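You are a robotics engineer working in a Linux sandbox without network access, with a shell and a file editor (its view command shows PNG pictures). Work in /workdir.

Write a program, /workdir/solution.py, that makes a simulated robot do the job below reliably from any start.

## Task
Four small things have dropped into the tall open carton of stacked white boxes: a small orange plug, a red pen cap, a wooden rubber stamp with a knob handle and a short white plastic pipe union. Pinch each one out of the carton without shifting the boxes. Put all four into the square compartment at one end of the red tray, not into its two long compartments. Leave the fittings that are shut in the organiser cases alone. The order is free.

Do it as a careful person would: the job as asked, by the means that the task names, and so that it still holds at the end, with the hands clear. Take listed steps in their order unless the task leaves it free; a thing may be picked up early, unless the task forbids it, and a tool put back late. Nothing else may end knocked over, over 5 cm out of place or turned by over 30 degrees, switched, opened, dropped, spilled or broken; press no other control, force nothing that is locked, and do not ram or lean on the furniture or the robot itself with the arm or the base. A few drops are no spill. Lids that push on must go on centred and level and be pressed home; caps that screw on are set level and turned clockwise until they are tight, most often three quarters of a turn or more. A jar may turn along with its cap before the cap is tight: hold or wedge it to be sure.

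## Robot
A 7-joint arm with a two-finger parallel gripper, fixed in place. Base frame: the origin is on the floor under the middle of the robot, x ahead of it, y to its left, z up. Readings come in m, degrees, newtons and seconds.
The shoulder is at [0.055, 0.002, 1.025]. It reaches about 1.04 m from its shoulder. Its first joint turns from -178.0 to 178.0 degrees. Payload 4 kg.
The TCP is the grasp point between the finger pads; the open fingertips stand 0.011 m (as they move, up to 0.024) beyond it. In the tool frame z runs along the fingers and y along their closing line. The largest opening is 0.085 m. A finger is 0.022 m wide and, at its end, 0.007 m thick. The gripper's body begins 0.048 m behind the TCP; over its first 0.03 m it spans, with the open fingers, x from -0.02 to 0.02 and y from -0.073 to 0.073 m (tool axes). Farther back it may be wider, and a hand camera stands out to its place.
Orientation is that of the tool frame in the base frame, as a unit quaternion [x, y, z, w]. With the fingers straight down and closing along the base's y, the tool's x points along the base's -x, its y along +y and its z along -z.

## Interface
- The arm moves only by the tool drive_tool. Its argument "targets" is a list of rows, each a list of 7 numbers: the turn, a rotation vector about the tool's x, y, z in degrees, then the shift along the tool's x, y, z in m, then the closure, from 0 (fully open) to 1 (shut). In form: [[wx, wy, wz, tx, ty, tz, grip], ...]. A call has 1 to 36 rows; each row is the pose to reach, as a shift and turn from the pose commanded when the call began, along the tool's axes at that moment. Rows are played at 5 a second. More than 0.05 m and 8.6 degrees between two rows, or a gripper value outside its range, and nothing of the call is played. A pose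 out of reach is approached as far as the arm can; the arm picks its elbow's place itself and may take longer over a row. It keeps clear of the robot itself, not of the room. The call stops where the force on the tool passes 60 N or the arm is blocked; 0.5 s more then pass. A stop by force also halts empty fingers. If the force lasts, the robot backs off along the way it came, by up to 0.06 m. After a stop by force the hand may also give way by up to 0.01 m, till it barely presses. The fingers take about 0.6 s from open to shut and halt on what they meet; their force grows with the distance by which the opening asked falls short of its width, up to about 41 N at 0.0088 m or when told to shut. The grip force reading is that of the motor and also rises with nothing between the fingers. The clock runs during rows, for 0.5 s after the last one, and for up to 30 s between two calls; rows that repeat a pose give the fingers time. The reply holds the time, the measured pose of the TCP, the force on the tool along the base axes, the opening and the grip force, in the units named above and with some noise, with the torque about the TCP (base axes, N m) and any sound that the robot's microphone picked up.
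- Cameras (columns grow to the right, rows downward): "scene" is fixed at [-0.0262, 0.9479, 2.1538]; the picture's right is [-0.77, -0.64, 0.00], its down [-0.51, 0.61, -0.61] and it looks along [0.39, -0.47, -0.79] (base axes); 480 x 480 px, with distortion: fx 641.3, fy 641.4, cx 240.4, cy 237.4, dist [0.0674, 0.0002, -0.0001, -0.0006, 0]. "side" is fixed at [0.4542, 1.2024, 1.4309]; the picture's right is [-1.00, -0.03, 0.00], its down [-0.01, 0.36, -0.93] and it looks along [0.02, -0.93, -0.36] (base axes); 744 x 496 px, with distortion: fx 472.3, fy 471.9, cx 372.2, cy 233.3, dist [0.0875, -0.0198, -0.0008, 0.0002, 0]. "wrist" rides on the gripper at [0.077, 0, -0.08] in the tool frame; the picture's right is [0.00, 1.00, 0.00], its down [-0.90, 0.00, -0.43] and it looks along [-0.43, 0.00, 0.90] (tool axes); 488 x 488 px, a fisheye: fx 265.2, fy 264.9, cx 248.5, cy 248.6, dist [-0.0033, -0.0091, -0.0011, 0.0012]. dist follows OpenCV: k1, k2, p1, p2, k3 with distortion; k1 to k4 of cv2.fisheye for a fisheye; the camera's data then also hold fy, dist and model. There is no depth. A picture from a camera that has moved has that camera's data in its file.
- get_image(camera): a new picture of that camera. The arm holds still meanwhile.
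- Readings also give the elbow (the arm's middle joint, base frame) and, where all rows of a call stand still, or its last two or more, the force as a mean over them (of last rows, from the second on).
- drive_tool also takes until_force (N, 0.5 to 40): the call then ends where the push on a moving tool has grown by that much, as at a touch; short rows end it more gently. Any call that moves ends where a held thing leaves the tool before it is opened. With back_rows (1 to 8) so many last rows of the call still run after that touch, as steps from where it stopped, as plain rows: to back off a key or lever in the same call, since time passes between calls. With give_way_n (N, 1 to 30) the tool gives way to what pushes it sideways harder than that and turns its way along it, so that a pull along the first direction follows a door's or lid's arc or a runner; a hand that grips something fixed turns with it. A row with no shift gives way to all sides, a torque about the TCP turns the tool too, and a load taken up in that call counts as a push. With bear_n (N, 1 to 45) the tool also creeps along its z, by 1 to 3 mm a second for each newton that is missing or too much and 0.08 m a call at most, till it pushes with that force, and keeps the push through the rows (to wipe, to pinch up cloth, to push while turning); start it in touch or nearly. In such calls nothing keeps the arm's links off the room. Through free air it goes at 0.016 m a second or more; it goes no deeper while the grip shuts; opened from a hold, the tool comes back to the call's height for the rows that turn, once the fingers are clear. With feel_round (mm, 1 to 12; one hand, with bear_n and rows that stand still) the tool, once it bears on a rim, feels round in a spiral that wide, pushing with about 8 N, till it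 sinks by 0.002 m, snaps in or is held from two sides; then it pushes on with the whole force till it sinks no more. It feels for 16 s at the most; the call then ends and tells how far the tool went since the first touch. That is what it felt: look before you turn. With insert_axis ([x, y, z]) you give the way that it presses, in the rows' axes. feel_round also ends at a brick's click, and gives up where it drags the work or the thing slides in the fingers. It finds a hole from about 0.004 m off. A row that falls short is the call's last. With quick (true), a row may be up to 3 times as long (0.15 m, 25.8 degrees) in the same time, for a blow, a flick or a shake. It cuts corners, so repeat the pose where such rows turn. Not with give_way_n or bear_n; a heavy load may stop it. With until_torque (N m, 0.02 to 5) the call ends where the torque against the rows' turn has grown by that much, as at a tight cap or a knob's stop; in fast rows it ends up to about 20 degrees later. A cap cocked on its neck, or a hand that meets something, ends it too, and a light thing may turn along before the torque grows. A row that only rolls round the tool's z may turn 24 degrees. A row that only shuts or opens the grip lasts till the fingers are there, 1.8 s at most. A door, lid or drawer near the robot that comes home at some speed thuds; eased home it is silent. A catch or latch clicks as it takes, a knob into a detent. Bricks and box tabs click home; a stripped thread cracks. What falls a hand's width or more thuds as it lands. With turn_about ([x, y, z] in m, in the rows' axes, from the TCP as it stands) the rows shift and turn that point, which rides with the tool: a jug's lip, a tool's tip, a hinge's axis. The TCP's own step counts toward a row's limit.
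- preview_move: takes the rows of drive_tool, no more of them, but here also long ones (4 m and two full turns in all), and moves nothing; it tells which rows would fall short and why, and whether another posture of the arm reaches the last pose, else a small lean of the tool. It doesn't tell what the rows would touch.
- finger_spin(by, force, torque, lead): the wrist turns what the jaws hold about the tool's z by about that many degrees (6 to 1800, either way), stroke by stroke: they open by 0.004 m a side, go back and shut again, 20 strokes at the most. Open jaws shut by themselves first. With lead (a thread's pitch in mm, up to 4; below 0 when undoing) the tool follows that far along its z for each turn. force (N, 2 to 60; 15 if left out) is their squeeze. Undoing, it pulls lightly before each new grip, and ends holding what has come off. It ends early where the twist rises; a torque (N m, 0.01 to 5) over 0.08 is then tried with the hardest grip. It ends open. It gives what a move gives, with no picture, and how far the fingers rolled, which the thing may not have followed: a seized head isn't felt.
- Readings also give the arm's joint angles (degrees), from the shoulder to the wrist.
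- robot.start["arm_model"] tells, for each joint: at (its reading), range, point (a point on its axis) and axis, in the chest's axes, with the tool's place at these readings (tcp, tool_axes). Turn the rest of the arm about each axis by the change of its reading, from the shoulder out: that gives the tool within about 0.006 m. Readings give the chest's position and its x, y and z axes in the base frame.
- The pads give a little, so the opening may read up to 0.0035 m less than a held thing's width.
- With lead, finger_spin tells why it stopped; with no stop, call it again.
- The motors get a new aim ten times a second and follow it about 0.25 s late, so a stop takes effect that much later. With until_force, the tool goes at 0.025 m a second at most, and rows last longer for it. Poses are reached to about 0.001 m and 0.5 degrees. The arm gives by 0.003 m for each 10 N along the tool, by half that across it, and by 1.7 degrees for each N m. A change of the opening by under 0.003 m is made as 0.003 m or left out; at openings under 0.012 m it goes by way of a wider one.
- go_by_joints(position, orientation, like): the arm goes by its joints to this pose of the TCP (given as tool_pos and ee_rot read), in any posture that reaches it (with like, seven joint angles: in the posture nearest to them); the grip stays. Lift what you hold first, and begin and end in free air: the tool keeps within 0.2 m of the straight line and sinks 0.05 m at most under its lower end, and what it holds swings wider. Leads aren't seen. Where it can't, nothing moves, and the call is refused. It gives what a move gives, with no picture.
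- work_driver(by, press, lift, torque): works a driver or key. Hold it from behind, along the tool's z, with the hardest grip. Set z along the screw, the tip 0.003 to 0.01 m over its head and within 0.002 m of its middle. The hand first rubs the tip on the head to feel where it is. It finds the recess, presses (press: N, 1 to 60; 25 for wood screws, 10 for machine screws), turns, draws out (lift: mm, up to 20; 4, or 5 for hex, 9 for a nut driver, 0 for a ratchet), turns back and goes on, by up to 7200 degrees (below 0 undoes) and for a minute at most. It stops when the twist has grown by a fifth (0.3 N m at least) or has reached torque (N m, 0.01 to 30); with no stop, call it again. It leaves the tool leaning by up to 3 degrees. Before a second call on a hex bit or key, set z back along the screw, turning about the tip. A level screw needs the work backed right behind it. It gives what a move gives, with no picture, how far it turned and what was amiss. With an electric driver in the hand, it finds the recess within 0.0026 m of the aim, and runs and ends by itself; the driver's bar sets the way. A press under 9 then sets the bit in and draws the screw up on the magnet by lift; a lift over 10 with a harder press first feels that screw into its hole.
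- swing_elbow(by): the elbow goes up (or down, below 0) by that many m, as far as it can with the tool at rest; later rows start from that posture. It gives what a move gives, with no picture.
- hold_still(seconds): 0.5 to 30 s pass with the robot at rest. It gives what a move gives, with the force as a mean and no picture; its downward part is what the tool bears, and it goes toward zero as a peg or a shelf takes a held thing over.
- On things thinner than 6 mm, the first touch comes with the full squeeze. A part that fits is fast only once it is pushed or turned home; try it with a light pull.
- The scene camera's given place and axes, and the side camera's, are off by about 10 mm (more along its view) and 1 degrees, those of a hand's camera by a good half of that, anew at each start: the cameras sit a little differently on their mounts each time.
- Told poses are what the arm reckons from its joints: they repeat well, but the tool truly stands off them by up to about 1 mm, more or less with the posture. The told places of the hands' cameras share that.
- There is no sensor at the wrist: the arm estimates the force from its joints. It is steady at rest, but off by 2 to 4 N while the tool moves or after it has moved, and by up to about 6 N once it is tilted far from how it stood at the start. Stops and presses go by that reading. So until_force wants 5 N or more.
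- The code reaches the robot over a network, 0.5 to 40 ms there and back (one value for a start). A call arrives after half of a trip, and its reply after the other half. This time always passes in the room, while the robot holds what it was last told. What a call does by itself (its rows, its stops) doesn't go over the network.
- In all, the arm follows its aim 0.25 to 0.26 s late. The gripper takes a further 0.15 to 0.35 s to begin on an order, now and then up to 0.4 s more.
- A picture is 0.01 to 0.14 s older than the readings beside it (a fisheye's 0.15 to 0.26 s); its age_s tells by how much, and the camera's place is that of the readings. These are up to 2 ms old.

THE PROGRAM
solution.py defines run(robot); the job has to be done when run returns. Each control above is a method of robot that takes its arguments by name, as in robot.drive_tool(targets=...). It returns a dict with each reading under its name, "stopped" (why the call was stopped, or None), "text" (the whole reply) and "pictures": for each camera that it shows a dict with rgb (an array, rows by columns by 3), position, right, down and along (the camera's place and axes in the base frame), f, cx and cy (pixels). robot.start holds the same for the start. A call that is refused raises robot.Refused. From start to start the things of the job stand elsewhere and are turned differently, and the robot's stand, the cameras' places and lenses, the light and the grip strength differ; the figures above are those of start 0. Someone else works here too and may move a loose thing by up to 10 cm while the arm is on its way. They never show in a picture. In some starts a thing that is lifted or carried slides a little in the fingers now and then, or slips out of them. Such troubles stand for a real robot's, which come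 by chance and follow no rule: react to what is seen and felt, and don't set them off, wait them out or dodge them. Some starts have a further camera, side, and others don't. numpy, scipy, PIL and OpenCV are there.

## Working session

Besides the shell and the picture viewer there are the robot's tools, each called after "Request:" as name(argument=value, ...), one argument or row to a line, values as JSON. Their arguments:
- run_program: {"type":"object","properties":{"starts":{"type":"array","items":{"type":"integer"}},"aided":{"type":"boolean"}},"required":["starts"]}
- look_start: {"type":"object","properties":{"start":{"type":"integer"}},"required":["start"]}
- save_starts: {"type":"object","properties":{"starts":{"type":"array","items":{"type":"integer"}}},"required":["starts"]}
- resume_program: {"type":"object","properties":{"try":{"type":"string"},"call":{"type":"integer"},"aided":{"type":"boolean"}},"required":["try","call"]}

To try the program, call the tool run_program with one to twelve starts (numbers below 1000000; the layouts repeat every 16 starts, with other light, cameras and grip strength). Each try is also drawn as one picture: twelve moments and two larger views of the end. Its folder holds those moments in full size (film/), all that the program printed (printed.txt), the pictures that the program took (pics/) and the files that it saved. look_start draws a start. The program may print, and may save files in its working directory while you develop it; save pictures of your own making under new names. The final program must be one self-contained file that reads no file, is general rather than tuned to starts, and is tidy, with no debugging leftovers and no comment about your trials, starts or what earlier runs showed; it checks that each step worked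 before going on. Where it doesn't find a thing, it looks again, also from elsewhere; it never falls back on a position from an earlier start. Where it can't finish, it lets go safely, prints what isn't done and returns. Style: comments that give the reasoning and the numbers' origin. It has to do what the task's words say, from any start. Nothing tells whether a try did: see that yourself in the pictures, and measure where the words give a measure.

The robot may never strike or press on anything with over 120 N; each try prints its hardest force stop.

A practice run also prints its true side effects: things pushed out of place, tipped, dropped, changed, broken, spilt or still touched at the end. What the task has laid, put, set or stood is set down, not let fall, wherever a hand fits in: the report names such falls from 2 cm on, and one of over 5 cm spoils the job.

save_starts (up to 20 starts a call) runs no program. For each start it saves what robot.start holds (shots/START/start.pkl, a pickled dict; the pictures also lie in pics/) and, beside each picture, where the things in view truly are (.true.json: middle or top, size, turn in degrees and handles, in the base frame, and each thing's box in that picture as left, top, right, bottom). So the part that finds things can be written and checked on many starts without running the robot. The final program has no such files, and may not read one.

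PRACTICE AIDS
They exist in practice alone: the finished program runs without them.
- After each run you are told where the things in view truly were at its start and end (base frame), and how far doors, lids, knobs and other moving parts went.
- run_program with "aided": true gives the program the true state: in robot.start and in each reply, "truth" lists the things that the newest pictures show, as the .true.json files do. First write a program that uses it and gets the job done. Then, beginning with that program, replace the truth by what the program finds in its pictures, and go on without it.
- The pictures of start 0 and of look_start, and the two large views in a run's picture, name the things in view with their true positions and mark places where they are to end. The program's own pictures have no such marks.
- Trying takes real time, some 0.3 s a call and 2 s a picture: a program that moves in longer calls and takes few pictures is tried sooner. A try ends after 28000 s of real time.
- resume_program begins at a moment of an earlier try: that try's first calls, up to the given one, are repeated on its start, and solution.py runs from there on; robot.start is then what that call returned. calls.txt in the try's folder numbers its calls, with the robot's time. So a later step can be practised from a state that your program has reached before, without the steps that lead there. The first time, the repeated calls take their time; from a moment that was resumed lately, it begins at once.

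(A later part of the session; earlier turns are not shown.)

Request:
run_program(
  starts=[1,2,4,5,6,7,8,9],
  aided=true,
)

```text
start 1: the program ran to its end; ended at 193 s after 99 calls; force stops 0; side effects: none; picture: runs/005_start1/film.png
truly, at the start (base frame, m): pipe plug middle [0.672, 0.318, 1.163], turned -135.0 degrees; parts tray middle [0.453, 0.552, 0.926], turned -135.0 degrees; rubber stamp middle [0.548, 0.209, 1.192], turned -45.0 degrees; marker cap middle [0.577, 0.271, 1.174], turned -135.0 degrees; pipe union middle [0.75, 0.267, 1.193], turned 146.0 degrees; right tall carton flap middle [0.596, 0.075, 1.117], turned to 262.0 degrees (shut 0.0, open 190.0); hose kit box middle [0.591, 0.207, 1.108], turned -140.0 degrees; deck light box middle [0.591, 0.207, 1.019], turned -140.0 degrees; relay box middle [0.662, 0.138, 1.176], turned -131.0 degrees; diode box middle [0.664, 0.118, 1.212], turned -129.0 degrees; hose kit box middle [0.726, 0.046, 1.11], turned -140.0 degrees; breaker box middle [0.757, 0.017, 1.171], turned -140.0 degrees; level sender box middle [0.723, 0.164, 1.177], turned -126.0 degrees; tall carton middle [0.709, 0.168, 1.035], turned -135.0 degrees; front tall carton flap middle [0.545, 0.359, 1.117], turned to 243.5 degrees (shut 0.0, open 190.0); lamp box middle [0.774, 0.028, 1.202], turned -53.0 degrees
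truly, at the end (base frame, m): pipe plug middle [0.676, 0.273, 1.163], turned -132.0 degrees; parts tray middle [0.453, 0.552, 0.926], turned -135.0 degrees; rubber stamp middle [0.383, 0.439, 0.925], turned 65.0 degrees; marker cap middle [0.388, 0.492, 0.907], turned -115.0 degrees; pipe union middle [0.346, 0.492, 0.926], turned -116.0 degrees; front tall carton flap middle [0.545, 0.359, 1.117], turned to 243.6 degrees (shut 0.0, open 190.0); hose kit box middle [0.591, 0.208, 1.108], turned -140.0 degrees; right tall carton flap middle [0.596, 0.075, 1.117], turned to 262.0 degrees (shut 0.0, open 190.0); relay box middle [0.662, 0.138, 1.176], turned -131.0 degrees; diode box middle [0.664, 0.118, 1.212], turned -129.0 degrees
truly, parts that move: right tall carton flap turns from 0 (shut) to 190 (open) degrees: 262 at the start, 262 to 262 on the way, 262 at the end; front tall carton flap turns from 0 (shut) to 190 (open) degrees: 243.5 at the start, 243.5 to 243.6 on the way, 243.6 at the end; left tall carton flap turns from 0 (shut) to 190 (open) degrees: 256 at the start, 256 to 256 on the way, 256 at the end; right taped organiser latch turns from 0 (shut) to 75 (open) degrees: -0 at the start, -0 to -0 on the way, -0 at the end; right flat organiser latch turns from 0 (shut) to 75 (open) degrees: -0 at the start, -0 to -0 on the way, -0 at the end
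slid orange plug lifted [-0.024   0.0007  0.0447] -0.0 0.0135
slid orange plug over [-0.2197  0.1757 -0.2637] -0.3 0.0135
slid orange plug low [-0.052   0.3135 -0.3145] -0.2 0.0135
[False, True, True, True] 193.3

start 2: the program ran to its end; ended at 173 s after 97 calls; force stops 0; side effects: none; picture: runs/005_start2/film.png
truly, at the start (base frame, m): pipe plug middle [0.65, -0.15, 1.163], turned -180.0 degrees; parts tray middle [0.642, 0.165, 0.926], turned -4.0 degrees; rubber stamp middle [0.494, -0.116, 1.192], turned -173.0 degrees; marker cap middle [0.55, -0.116, 1.174], turned -180.0 degrees; pipe union middle [0.672, -0.314, 1.196], turned -50.0 degrees; front tall carton flap middle [0.59, -0.032, 1.117], turned to 243.5 degrees (shut 0.0, open 190.0); hose kit box middle [0.515, -0.172, 1.108], turned 175.0 degrees; hose kit box middle [0.644, -0.183, 1.108], turned 175.0 degrees; right tall carton flap middle [0.424, -0.269, 1.117], turned to 262.0 degrees (shut 0.0, open 190.0); relay box middle [0.516, -0.27, 1.176], turned -176.0 degrees; diode box middle [0.503, -0.286, 1.212], turned -174.0 degrees; level sender box middle [0.577, -0.296, 1.177], turned -171.0 degrees; tall carton middle [0.57, -0.282, 1.035], turned -180.0 degrees
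truly, at the end (base frame, m): pipe plug middle [0.764, 0.198, 0.896], turned -105.0 degrees; parts tray middle [0.642, 0.165, 0.926], turned -4.0 degrees; rubber stamp middle [0.747, 0.134, 0.925], turned 170.0 degrees; marker cap middle [0.746, 0.168, 0.907], turned -135.0 degrees; pipe union middle [0.79, 0.166, 0.926], turned -36.0 degrees; front tall carton flap middle [0.59, -0.032, 1.117], turned to 243.6 degrees (shut 0.0, open 190.0); hose kit box middle [0.515, -0.172, 1.108], turned 175.0 degrees; relay box middle [0.516, -0.27, 1.176], turned -176.0 degrees; diode box middle [0.503, -0.286, 1.212], turned -174.0 degrees; right tall carton flap middle [0.424, -0.269, 1.117], turned to 262.0 degrees (shut 0.0, open 190.0); hose kit box middle [0.644, -0.183, 1.108], turned 175.0 degrees; solenoid box middle [0.592, -0.297, 1.218], turned -167.0 degrees; level sender box middle [0.577, -0.296, 1.177], turned -171.0 degrees
truly, parts that move: front tall carton flap turns from 0 (shut) to 190 (open) degrees: 243.5 at the start, 243.5 to 243.6 on the way, 243.6 at the end; right tall carton flap turns from 0 (shut) to 190 (open) degrees: 262 at the start, 262 to 262 on the way, 262 at the end; left tall carton flap turns from 0 (shut) to 190 (open) degrees: 256 at the start, 256 to 256 on the way, 256 at the end; right taped organiser latch turns from 0 (shut) to 75 (open) degrees: -0 at the start, -0 to -0 on the way, -0 at the end; right flat organiser latch turns from 0 (shut) to 75 (open) degrees: -0 at the start, -0 to -0 on the way, -0 at the end; taped organiser lid turns from 0 (shut) to 115 (open) degrees: 2.3 at the start, 2.3 to 2.3 on the way, 2.3 at the end; flat organiser lid turns from 0 (shut) to 115 (open) degrees: -0 at the start, -0 to -0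 on the way, -0 at the end; right grey organiser latch turns from 0 (shut) to 75 (open) degrees: -0 at the start, -0 to -0 on the way, -0 at the end
slid rubber stamp over [-0.0003 -0.0006  0.002 ] -0.7 0.0276
slid pipe union over [-0.0025  0.0008  0.0008] 1.6 0.0368
[True, True, True, True] 173.4

start 4: the program ran to its end; ended at 191 s after 101 calls; force stops 0; side effects: none; picture: runs/005_start4/film.png
truly, at the start (base frame, m): pipe plug middle [0.636, 0.424, 1.163], turned -135.0 degrees; parts tray middle [0.417, 0.658, 0.926], turned -135.0 degrees; rubber stamp middle [0.506, 0.334, 1.192], turned 59.0 degrees; marker cap middle [0.542, 0.377, 1.174], turned -135.0 degrees; pipe union middle [0.744, 0.357, 1.193], turned -125.0 degrees; right tall carton flap middle [0.561, 0.181, 1.117], turned to 262.0 degrees (shut 0.0, open 190.0); diode box middle [0.629, 0.224, 1.212], turned -129.0 degrees; relay box middle [0.626, 0.245, 1.176], turned -131.0 degrees; hose kit box middle [0.556, 0.313, 1.108], turned -140.0 degrees; hose kit box middle [0.691, 0.152, 1.11], turned -140.0 degrees; breaker box middle [0.721, 0.123, 1.171], turned -140.0 degrees; lamp box middle [0.739, 0.134, 1.202], turned -53.0 degrees; level sender box middle [0.688, 0.27, 1.177], turned -126.0 degrees; tall carton middle [0.673, 0.274, 1.035], turned -135.0 degrees; solenoid box middle [0.699, 0.279, 1.218], turned -122.0 degrees; front tall carton flap middle [0.51, 0.465, 1.117], turned to 243.5 degrees (shut 0.0, open 190.0)
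truly, at the end (base frame, m): pipe plug middle [0.349, 0.598, 0.896], turned -124.0 degrees; parts tray middle [0.417, 0.658, 0.926], turned -135.0 degrees; rubber stamp middle [0.297, 0.583, 0.925], turned -155.0 degrees; marker cap middle [0.307, 0.558, 0.907], turned 35.0 degrees; pipe union middle [0.359, 0.556, 0.926], turned 147.0 degrees; front tall carton flap middle [0.51, 0.465, 1.117], turned to 243.6 degrees (shut 0.0, open 190.0); hose kit box middle [0.556, 0.313, 1.108], turned -140.0 degrees; right tall carton flap middle [0.561, 0.181, 1.117], turned to 262.0 degrees (shut 0.0, open 190.0); diode box middle [0.629, 0.224, 1.212], turned -129.0 degrees; relay box middle [0.626, 0.245, 1.176], turned -131.0 degrees
truly, parts that move: right tall carton flap turns from 0 (shut) to 190 (open) degrees: 262 at the start, 262 to 262 on the way, 262 at the end; front tall carton flap turns from 0 (shut) to 190 (open) degrees: 243.5 at the start, 243.5 to 243.6 on the way, 243.6 at the end; left tall carton flap turns from 0 (shut) to 190 (open) degrees: 256 at the start, 256 to 256 on the way, 256 at the end; right taped organiser latch turns from 0 (shut) to 75 (open) degrees: -0 at the start, -0 to -0 on the way, -0 at the end; right flat organiser latch turns from 0 (shut) to 75 (open) degrees: -0 at the start, -0 to -0 on the way, -0 at the end
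moved pipe union [-0.1079 -0.0177 -0.037 ] [-0.0748 -0.039  -0.037 ]
[True, True, True, True] 190.6

start 5: the program ran to its end; ended at 184 s after 99 calls; force stops 0; side effects: none; picture: runs/005_start5/film.png
truly, at the start (base frame, m): pipe plug middle [0.566, 0.283, 1.163], turned -45.0 degrees; parts tray middle [0.332, 0.064, 0.926], turned -45.0 degrees; rubber stamp middle [0.675, 0.159, 1.192], turned 45.0 degrees; marker cap middle [0.613, 0.188, 1.174], turned -45.0 degrees; pipe union middle [0.627, 0.389, 1.193], turned 70.0 degrees; front tall carton flap middle [0.525, 0.156, 1.117], turned to 243.5 degrees (shut 0.0, open 190.0); hose kit box middle [0.677, 0.202, 1.108], turned -50.0 degrees; hose kit box middle [0.593, 0.302, 1.108], turned -50.0 degrees; right tall carton flap middle [0.809, 0.207, 1.117], turned to 262.0 degrees (shut 0.0, open 190.0); relay box middle [0.745, 0.273, 1.176], turned -41.0 degrees
truly, at the end (base frame, m): pipe plug middle [0.411, 0.0, 0.896], turned 72.0 degrees; parts tray middle [0.332, 0.064, 0.926], turned -45.0 degrees; rubber stamp middle [0.389, -0.033, 0.925], turned -55.0 degrees; marker cap middle [0.44, 0.013, 0.907], turned -5.0 degrees; pipe union middle [0.445, -0.026, 0.926], turned 15.0 degrees; front tall carton flap middle [0.525, 0.157, 1.117], turned to 243.6 degrees (shut 0.0, open 190.0); hose kit box middle [0.594, 0.303, 1.108], turned -50.0 degrees; hose kit box middle [0.677, 0.202, 1.108], turned -50.0 degrees; relay box middle [0.745, 0.273, 1.176], turned -41.0 degrees; solenoid box middle [0.71, 0.346, 1.218], turned -32.0 degrees; diode box middle [0.766, 0.275, 1.212], turned -39.0 degrees; level sender box middle [0.72, 0.334, 1.177], turned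 -36.0 degrees
truly, parts that move: front tall carton flap turns from 0 (shut) to 190 (open) degrees: 243.5 at the start, 243.5 to 243.6 on the way, 243.6 at the end; right tall carton flap turns from 0 (shut) to 190 (open) degrees: 262 at the start, 262 to 262 on the way, 262 at the end; left tall carton flap turns from 0 (shut) to 190 (open) degrees: 256 at the start, 256 to 256.1 on the way, 256.1 at the end; right taped organiser latch turns from 0 (shut) to 75 (open) degrees: -0 at the start, -0 to -0 on the way, -0 at the end; right flat organiser latch turns from 0 (shut) to 75 (open) degrees: -0 at the start, -0 to -0 on the way, -0 at the end
moved orange plug [-0.0682 -0.1385 -0.037 ] [-0.0397 -0.0827 -0.037 ]
[True, True, True, True] 184.2

start 6: the program ran to its end; ended at 162 s after 87 calls; force stops 0; side effects: none; picture: runs/005_start6/film.png
truly, at the start (base frame, m): pipe plug middle [0.636, 0.354, 1.163], turned -135.0 degrees; parts tray middle [0.424, 0.525, 0.926], turned -118.0 degrees; rubber stamp middle [0.491, 0.28, 1.192], turned 116.0 degrees; marker cap middle [0.542, 0.307, 1.174], turned -135.0 degrees; pipe union middle [0.736, 0.292, 1.193], turned 8.0 degrees; right tall carton flap middle [0.561, 0.11, 1.117], turned to 262.0 degrees (shut 0.0, open 190.0); hose kit box middle [0.691, 0.081, 1.11], turned -140.0 degrees; tall carton middle [0.673, 0.204, 1.035], turned -135.0 degrees; hose kit box middle [0.556, 0.243, 1.108], turned -140.0 degrees; relay box middle [0.626, 0.174, 1.176], turned -131.0 degrees; breaker box middle [0.721, 0.052, 1.171], turned -140.0 degrees; diode box middle [0.629, 0.154, 1.212], turned -129.0 degrees; lamp box middle [0.739, 0.063, 1.202], turned -53.0 degrees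; level sender box middle [0.688, 0.199, 1.177], turned -126.0 degrees; hose kit box middle [0.79, 0.165, 1.11], turned -140.0 degrees; solenoid box middle [0.699, 0.209, 1.218], turned -122.0 degrees
truly, at the end (base frame, m): pipe plug middle [0.379, 0.431, 0.896], turned -142.0 degrees; parts tray middle [0.424, 0.525, 0.926], turned -118.0 degrees; rubber stamp middle [0.339, 0.448, 0.925], turned -118.0 degrees; marker cap middle [0.358, 0.409, 0.907], turned -115.0 degrees; pipe union middle [0.717, 0.284, 1.193], turned 11.0 degrees; front tall carton flap middle [0.51, 0.394, 1.117], turned to 243.6 degrees (shut 0.0, open 190.0); hose kit box middle [0.556, 0.242, 1.108], turned -140.0 degrees; right tall carton flap middle [0.561, 0.11, 1.117], turned to 262.0 degrees (shut 0.0, open 190.0); diode box middle [0.629, 0.154, 1.212], turned -129.0 degrees; relay box middle [0.626, 0.174, 1.176], turned -131.0 degrees; hose kit box middle [0.656, 0.326, 1.108], turned -140.0 degrees
truly, parts that move: right tall carton flap turns from 0 (shut) to 190 (open) degrees: 262 at the start, 262 to 262 on the way, 262 at the end; front tall carton flap turns from 0 (shut) to 190 (open) degrees: 243.5 at the start, 243.5 to 243.6 on the way, 243.6 at the end; left tall carton flap turns from 0 (shut) to 190 (open) degrees: 256 at the start, 256 to 256 on the way, 256 at the end; right taped organiser latch turns from 0 (shut) to 75 (open) degrees: -0 at the start, -0 to -0 on the way, -0 at the end; right flat organiser latch turns from 0 (shut) to 75 (open) degrees: -0 at the start, -0 to -0 on the way, -0 at the end
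slid orange plug low [-0.0198  0.0014  0.0577] -14.9 0.0127
slid pipe union lifted [-0.0384 -0.0055  0.0289] -4.0 0.0288
pipe union lift stopped in row 4: the held thing left the tool; the commanded pose is now the measured one
[{'name': 'pipe union', 'centre': [0.717, 0.284, 1.193], 'size': [0.044, 0.044, 0.08], 'yaw': 11.0, 'tilt': 0, 'foot_top_z': [1.153, 1.233]}]
[True, True, True, False] 162.3

start 7: the program ran to its end; ended at 152 s after 87 calls; force stops 0; side effects: none; picture: runs/005_start7/film.png
truly, at the start (base frame, m): pipe plug middle [0.566, 0.354, 1.163], turned -45.0 degrees; parts tray middle [0.332, 0.134, 0.926], turned -45.0 degrees; rubber stamp middle [0.675, 0.23, 1.192], turned 45.0 degrees; marker cap middle [0.613, 0.259, 1.174], turned -45.0 degrees; pipe union middle [0.629, 0.46, 1.193], turned 122.0 degrees; front tall carton flap middle [0.525, 0.227, 1.117], turned to 243.5 degrees (shut 0.0, open 190.0); hose kit box middle [0.677, 0.273, 1.108], turned -50.0 degrees
truly, at the end (base frame, m): pipe plug middle [0.477, 0.048, 0.899], turned -78.0 degrees; parts tray middle [0.332, 0.134, 0.926], turned -45.0 degrees; rubber stamp middle [0.411, 0.021, 0.925], turned -23.0 degrees; marker cap middle [0.451, 0.049, 0.894], turned -30.0 degrees; pipe union middle [0.412, 0.066, 0.926], turned 28.0 degrees; front tall carton flap middle [0.525, 0.227, 1.117], turned to 243.6 degrees (shut 0.0, open 190.0); hose kit box middle [0.593, 0.373, 1.108], turned -50.0 degrees; hose kit box middle [0.677, 0.273, 1.108], turned -50.0 degrees; solenoid box middle [0.71, 0.416, 1.218], turned -32.0 degrees; relay box middle [0.745, 0.343, 1.176], turned -41.0 degrees; diode box middle [0.766, 0.346, 1.212],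 turned -39.0 degrees; level sender box middle [0.72, 0.405, 1.177], turned -36.0 degrees; right taped organiser latch middle [0.17, 0.37, 0.969], turned to -0.0 degrees (shut 0.0, open 75.0)
truly, parts that move: front tall carton flap turns from 0 (shut) to 190 (open) degrees: 243.5 at the start, 243.5 to 243.6 on the way, 243.6 at the end; left tall carton flap turns from 0 (shut) to 190 (open) degrees: 256 at the start, 256 to 256 on the way, 256 at the end; right tall carton flap turns from 0 (shut) to 190 (open) degrees: 262 at the start, 262 to 262 on the way, 262 at the end; right taped organiser latch turns from 0 (shut) to 75 (open) degrees: -0 at the start, -0 to -0 on the way, -0 at the end; right flat organiser latch turns from 0 (shut) to 75 (open) degrees: -0 at the start, -0 to -0 on the way, -0 at the end
orange plug stopped stopped in row 15: the held thing left the tool; the commanded pose is now the measured one
[{'name': 'pipe plug', 'centre': [0.473, 0.042, 0.899], 'size': [0.032, 0.03, 0.02], 'yaw': -63.0, 'tilt': 105, 'foot_top_z': [0.877, 0.921]}]
slid red pen cap low [ 0.0019 -0.0115  0.0316] 88.9 0.0088
slid rubber stamp over [-0.003   0.0001  0.0022] 2.6 0.0276
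[True, True, True, True] 152.0

start 8: the program ran to its end; ended at 174 s after 96 calls; force stops 0; side effects: none; picture: runs/005_start8/film.png
truly, at the start (base frame, m): pipe plug middle [0.601, 0.318, 1.163], turned -135.0 degrees; parts tray middle [0.378, 0.503, 0.926], turned -149.0 degrees; rubber stamp middle [0.477, 0.209, 1.192], turned -45.0 degrees; marker cap middle [0.506, 0.271, 1.174], turned -135.0 degrees; pipe union middle [0.696, 0.267, 1.193], turned -20.0 degrees; right tall carton flap middle [0.526, 0.075, 1.117], turned to 262.0 degrees (shut 0.0, open 190.0); hose kit box middle [0.521, 0.207, 1.108], turned -140.0 degrees; relay box middle [0.591, 0.138, 1.176], turned -131.0 degrees; diode box middle [0.594, 0.118, 1.212], turned -129.0 degrees; hose kit box middle [0.655, 0.046, 1.11], turned -140.0 degrees; breaker box middle [0.686, 0.017, 1.171], turned -140.0 degrees; level sender box middle [0.652, 0.164, 1.177], turned -126.0 degrees; tall carton middle [0.638, 0.168, 1.035], turned -135.0 degrees; lamp box middle [0.703, 0.028, 1.202], turned -53.0 degrees; solenoid box middle [0.664, 0.173, 1.218], turned -122.0 degrees; front tall carton flap middle [0.475, 0.359, 1.117], turned to 243.5 degrees (shut 0.0, open 190.0)
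truly, at the end (base frame, m): pipe plug middle [0.296, 0.44, 0.896], turned -170.0 degrees; parts tray middle [0.378, 0.503, 0.926], turned -149.0 degrees; rubber stamp middle [0.266, 0.481, 0.925], turned 31.0 degrees; marker cap middle [0.297, 0.408, 0.907], turned 131.0 degrees; pipe union middle [0.255, 0.421, 0.926], turned 151.0 degrees; front tall carton flap middle [0.475, 0.359, 1.117], turned to 243.6 degrees (shut 0.0, open 190.0); hose kit box middle [0.52, 0.207, 1.108], turned -140.0 degrees; relay box middle [0.591, 0.138, 1.176], turned -131.0 degrees; diode box middle [0.594, 0.118, 1.212], turned -129.0 degrees; right tall carton flap middle [0.526, 0.075, 1.117], turned to 262.0 degrees (shut 0.0, open 190.0); hose kit box middle [0.62, 0.291, 1.108], turned -140.0 degrees; solenoid box middle [0.664, 0.173, 1.218], turned -122.0 degrees; level sender box middle [0.652, 0.164, 1.177], turned -126.0 degrees
truly, parts that move: right tall carton flap turns from 0 (shut) to 190 (open) degrees: 262 at the start, 262 to 262 on the way, 262 at the end; front tall carton flap turns from 0 (shut) to 190 (open) degrees: 243.5 at the start, 243.5 to 243.6 on the way, 243.6 at the end; left tall carton flap turns from 0 (shut) to 190 (open) degrees: 256 at the start, 256 to 256 on the way, 256 at the end; right taped organiser latch turns from 0 (shut) to 75 (open) degrees: -0 at the start, -0 to -0 on the way, -0 at the end; right flat organiser latch turns from 0 (shut) to 75 (open) degrees: -0 at the start, -0 to -0 on the way, -0 at the end
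[True, True, True, True] 174.3

start 9: the program ran to its end; ended at 174 s after 96 calls; force stops 0; side effects: none; picture: runs/005_start9/film.png
truly, at the start (base frame, m): pipe plug middle [0.354, -0.566, 1.163], turned 135.0 degrees; parts tray middle [0.587, -0.346, 0.926], turned 135.0 degrees; rubber stamp middle [0.271, -0.419, 1.192], turned 166.0 degrees; marker cap middle [0.307, -0.471, 1.174], turned 135.0 degrees; pipe union middle [0.241, -0.702, 1.196], turned -38.0 degrees; front tall carton flap middle [0.394, -0.439, 1.117], turned to 243.5 degrees (shut 0.0, open 190.0)
truly, at the end (base frame, m): pipe plug middle [0.496, -0.241, 0.896], turned -65.0 degrees; parts tray middle [0.587, -0.346, 0.926], turned 135.0 degrees; rubber stamp middle [0.469, -0.274, 0.925], turned 125.0 degrees; marker cap middle [0.52, -0.279, 0.907], turned 155.0 degrees; pipe union middle [0.539, -0.243, 0.926], turned 54.0 degrees; front tall carton flap middle [0.394, -0.439, 1.117], turned to 243.6 degrees (shut 0.0, open 190.0); hose kit box middle [0.242, -0.485, 1.108], turned 130.0 degrees; relay box middle [0.174, -0.556, 1.176], turned 139.0 degrees; diode box middle [0.154, -0.558, 1.212], turned 141.0 degrees; right tall carton flap middle [0.11, -0.49, 1.117], turned to 262.0 degrees (shut 0.0, open 190.0); hose kit box middle [0.326, -0.585, 1.108], turned 130.0 degrees
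truly, parts that move: front tall carton flap turns from 0 (shut) to 190 (open) degrees: 243.5 at the start, 243.5 to 243.6 on the way, 243.6 at the end; left tall carton flap turns from 0 (shut) to 190 (open) degrees: 256 at the start, 256 to 256 on the way, 256 at the end; right tall carton flap turns from 0 (shut) to 190 (open) degrees: 262 at the start, 262 to 262 on the way, 262 at the end; right flat organiser latch turns from 0 (shut) to 75 (open) degrees: -0 at the start, -0 to -0 on the way, -0 at the end; right taped organiser latch turns from 0 (shut) to 75 (open) degrees: -0 at the start, -0 to -0 on the way, -0 at the end
slid orange plug over [-0.0002  0.0026 -0.0004] 0.7 0.0228
slid rubber stamp over [-0.002  -0.0002 -0.0011] 1.6 0.0275
slid pipe union over [ 0.0003  0.0015 -0.0017] -0.2 0.0367
[True, True, True, True] 174.2
```

```bash
cd /workdir; f(){ cut -c1-230 runs/005_start$1/log.txt | sed -e "s/'size': \[[^]]*\], //" -e "s/{'name': '[a-z ]*', //" -e 's/q \[[^]]*\]//' | sed -n "$2"; echo ======; }; f 1 4,18p; f 6 12,34p;  f 6 '$!{/^7[4-9]/,/^85/p}'; f 7 10,50p
```

```text
4 drive_tool 21 {} t 28.0 [0.6663, 0.316, 1.2344] F [-3.8, 1.2, -2.2] w 0.0853 0.0  None []
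5 drive_tool 5 {} t 29.9 [0.6663, 0.316, 1.2345] F [-3.8, 1.2, -2.1] w 0.0395 0.0  None []
6 picture hover orange plug
7 drive_tool 5 {'until_force': 8} t 33.1 [0.6662, 0.3148, 1.1839] F [-2.3, 1.2, -0.9] w 0.0395 0.0  None []
8 picture at orange plug
   moved orange plug 0.0452 'centre': [0.676, 0.273, 1.163], 'yaw': -132.0, 'tilt': 0, 'foot_top_z': [1.153, 1.173]}
   err [-0.0003 -0.0003 -0.0007]
9 drive_tool 5 {} t 35.1 [0.6662, 0.3148, 1.1839] F [-2.4, 1.2, -0.9] w 0.0135 0.1  None []
10 picture shut orange plug
11 drive_tool 5 {} t 36.8 [0.6662, 0.3157, 1.2346] F [-2.0, 0.8, -1.7] w 0.0135 0.0  None []
12 picture lifted orange plug
   in hand [-0.024   0.0007  0.0447] -0.0
13 drive_tool 2 {} t 38.7 [0.6663, 0.3156, 1.2853] F [-1.8, -0.4, -1.2] w 0.0135 0.0  None []
14 drive_tool 15 {} t 42.3 [0.3415, 0.4823, 1.2832] F [-1.4, -0.3, -1.0] w 0.0135 0.0  None []
15 drive_tool 11 {} t 45.0 [0.3416, 0.482, 1.1056] F [-1.3, 0.1, -2.0] w 0.0135 0.1  None []
======
11 drive_tool 5 {} t 35.8 [0.6305, 0.3504, 1.235] F [0.5, -0.5, 1.7] w 0.0228 30.2  None []
12 picture lifted orange plug
   moved orange plug 0.05 'centre': [0.636, 0.354, 1.213], 'yaw': -135.0, 'tilt': 0, 'foot_top_z': [1.203, 1.223]}
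   in hand [-0.0002 -0.0001  0.0001] 0.0
13 drive_tool 1 {} t 38.1 [0.6313, 0.3513, 1.2587] F [0.3, -0.3, 1.1] w 0.0228 29.8  None []
14 drive_tool 11 {} t 40.8 [0.3819, 0.4339, 1.2614] F [0.4, -0.1, 1.2] w 0.022 28.3  None []
15 drive_tool 12 {} t 43.7 [0.3837, 0.4349, 1.06] F [-1.0, 1.7, 0.3] w 0.022 27.6  None []
16 picture over orange plug
   moved orange plug 0.3166 'centre': [0.384, 0.435, 1.037], 'yaw': -141.0, 'tilt': 14, 'foot_top_z': [1.024, 1.051]}
   in hand [-0.0006  0.0002  0.0001] -0.9
17 drive_tool 5 {} t 46.0 [0.3824, 0.4352, 1.0298] F [0.1, 0.6, 1.3] w 0.022 27.8  None []
18 drive_tool 7 {'until_force': 10} t 48.3 [0.3824, 0.4355, 0.9795] F [-0.7, 0.2, -0.2] w 0.0127 0.0  stopped in row 3: the held thing left the tool; the commanded pose is now the measured one ['stop
19 picture low orange plug
   moved orange plug 0.1416 'centre': [0.379, 0.431, 0.896], 'yaw': -142.0, 'tilt': 0, 'foot_top_z': [0.886, 0.906]}
   in hand [-0.0198  0.0014  0.0577] -14.9
20 drive_tool 36 {'until_force': 5} t 56.8 [0.3825, 0.4346, 0.9448] F [0.3, -0.2, 0.8] w 0.0127 0.0  None []
21 drive_tool 30 {'until_force': 5} t 60.7 [0.3823, 0.4358, 0.9318] F [0.3, 0.5, 1.6] w 0.0127 0.0  stopped in row 17: the force on the tool changed by as much as was asked; the commanded pose now li
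   touch [-0.0004  0.0008  0.0095] 0.0074468427
22 picture touch orange plug
23 drive_tool 5 {} t 62.6 [0.3823, 0.4358, 0.9318] F [0.5, 0.6, 0.8] w 0.0316 0.0  None []
24 picture open orange plug
25 drive_tool 9 {} t 65.0 [0.3824, 0.4356, 1.069] F [-0.5, 0.5, 0.6] w 0.0316 0.2  None []
26 picture left orange plug
======
74 drive_tool 23 {} t 146.8 [0.7296, 0.2875, 1.2764] F [0.4, -0.4, -0.6] w 0.0364 0.0  None []
75 drive_tool 5 {} t 148.7 [0.7296, 0.2875, 1.2764] F [0.4, -0.3, -0.6] w 0.0545 0.2  None []
76 picture hover pipe union
77 drive_tool 5 {'until_force': 8} t 151.7 [0.7301, 0.2897, 1.2322] F [0.7, 0.3, 2.3] w 0.0545 0.0  None []
78 picture at pipe union
   err [0.0002 0.0003 0.0003]
79 drive_tool 5 {} t 153.6 [0.7301, 0.2897, 1.2322] F [0.6, 0.2, 2.4] w 0.0368 26.7  None []
80 picture shut pipe union
81 drive_tool 5 {} t 154.7 [0.7221, 0.2808, 1.2781] F [0.3, -0.3, 0.7] w 0.0288 0.1  stopped in row 4: the held thing left the tool; the commanded pose is now the measured one ['stopped in row 4: the 
82 picture lifted pipe union
   moved pipe union 0.0206 'centre': [0.717, 0.284, 1.193], 'yaw': 11.0, 'tilt': 0, 'foot_top_z': [1.153, 1.233]}
   in hand [-0.0384 -0.0055  0.0289] -4.0
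TROUBLE lift stopped in row 4: the held thing left the tool; the commanded pose is now the measured one
83 hold_still 0 {'seconds': 2} t 157.2 [0.7221, 0.2809, 1.278] F [0.3, -0.6, 1.0] w 0.0288 0.1  None []
84 picture trouble pipe union
85 picture trouble
======
9 drive_tool 5 {} t 29.6 [0.5636, 0.3519, 1.1843] F [0.2, 0.2, -0.4] w 0.0224 32.5  None []
10 picture shut orange plug
11 drive_tool 5 {} t 31.2 [0.564, 0.3527, 1.2352] F [-0.6, -0.2, -0.1] w 0.0224 31.7  None []
12 picture lifted orange plug
   moved orange plug 0.0511 'centre': [0.568, 0.355, 1.214], 'yaw': -45.0, 'tilt': 4, 'foot_top_z': [1.203, 1.225]}
   in hand [ 0.0005 -0.0001  0.0003] 0.0
13 drive_tool 1 {} t 32.9 [0.5638, 0.3527, 1.2604] F [-1.5, 0.2, -0.6] w 0.0224 32.5  None []
14 drive_tool 15 {} t 36.3 [0.4408, 0.0399, 1.2591] F [-1.1, 0.5, 0.4] w 0.0112 0.0  stopped in row 15: the held thing left the tool; the commanded pose is now the measured one ['stopped in row 15: the
TROUBLE stopped stopped in row 15: the held thing left the tool; the commanded pose is now the measured one
15 hold_still 0 {'seconds': 2} t 38.8 [0.4408, 0.0401, 1.2592] F [-0.6, 0.0, 0.4] w 0.0144 0.0  None []
16 picture trouble orange plug
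   moved orange plug 0.4407 'centre': [0.473, 0.042, 0.899], 'yaw': -63.0, 'tilt': 105, 'foot_top_z': [0.877, 0.921]}
17 picture trouble
18 drive_tool 15 {} t 43.7 [0.6105, 0.2573, 1.2399] F [-0.2, 1.0, -0.4] w 0.0144 0.2  None []
19 drive_tool 5 {} t 45.6 [0.6105, 0.2572, 1.2399] F [-0.2, 1.1, -0.5] w 0.0344 0.1  None []
20 picture hover red pen cap
21 drive_tool 5 {'until_force': 8} t 48.4 [0.6106, 0.2572, 1.1981] F [-1.9, 0.2, -0.1] w 0.0344 0.0  None []
22 picture at red pen cap
   err [ 0.0003 -0.0005  0.    ]
23 drive_tool 5 {} t 50.3 [0.6106, 0.2572, 1.1981] F [-1.9, 0.2, 0.0] w 0.0172 24.5  None []
24 picture shut red pen cap
25 drive_tool 5 {} t 51.8 [0.6103, 0.258, 1.2396] F [-0.7, -0.1, -1.0] w 0.0172 24.1  None []
26 picture lifted red pen cap
   moved red pen cap 0.0421 'centre': [0.614, 0.26, 1.216], 'yaw': -45.0, 'tilt': 4, 'foot_top_z': [1.194, 1.238]}
   in hand [-0.0002  0.0004 -0.0003] 0.2
27 drive_tool 1 {} t 53.0 [0.6104, 0.2578, 1.265] F [-0.3, 1.0, 0.3] w 0.0172 24.0  None []
28 drive_tool 13 {} t 56.1 [0.425, 0.028, 1.2644] F [-0.1, -0.2, -0.8] w 0.0172 24.6  None []
29 drive_tool 12 {} t 59.0 [0.4244, 0.03, 1.0686] F [1.0, 0.3, -0.4] w 0.0172 24.5  None []
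30 picture over red pen cap
   moved red pen cap 0.3443 'centre': [0.426, 0.028, 1.045], 'yaw': -135.0, 'tilt': 0, 'foot_top_z': [1.024, 1.066]}
   in hand [-0.0001 -0.0001 -0.0006] -0.5
31 drive_tool 5 {} t 60.9 [0.4248, 0.0285, 1.0386] F [0.2, -0.3, 0.3] w 0.0172 24.5  None []
32 drive_tool 7 {'until_force': 10} t 64.8 [0.4249, 0.0286, 0.9495] F [0.0, 0.0, 0.7] w 0.0088 0.0  stopped in row 4: the held thing left the tool; the commanded pose is now the measured one ['stopp
33 picture low red pen cap
   moved orange plug 0.0024 'centre': [0.474, 0.044, 0.899], 'yaw': -64.0, 'tilt': 105, 'foot_top_z': [0.877, 0.921]}
   moved red pen cap 0.1312 'centre': [0.441, 0.023, 0.895], 'yaw': -90.0, 'tilt': 89, 'foot_top_z': [0.881, 0.908]}
   in hand [ 0.0019 -0.0115  0.0316] 88.9
34 drive_tool 27 {'until_force': 5} t 70.7 [0.4243, 0.0287, 0.9232] F [-0.2, 1.1, 1.1] w 0.0088 0.0  None []
   touch [-0.0007 -0.0002 -0.0079] 0.009
35 picture touch red pen cap
   moved orange plug 0.0056 'centre': [0.475, 0.047, 0.899], 'yaw': -83.0, 'tilt': 105, 'foot_top_z': [0.877, 0.921]}
======
```

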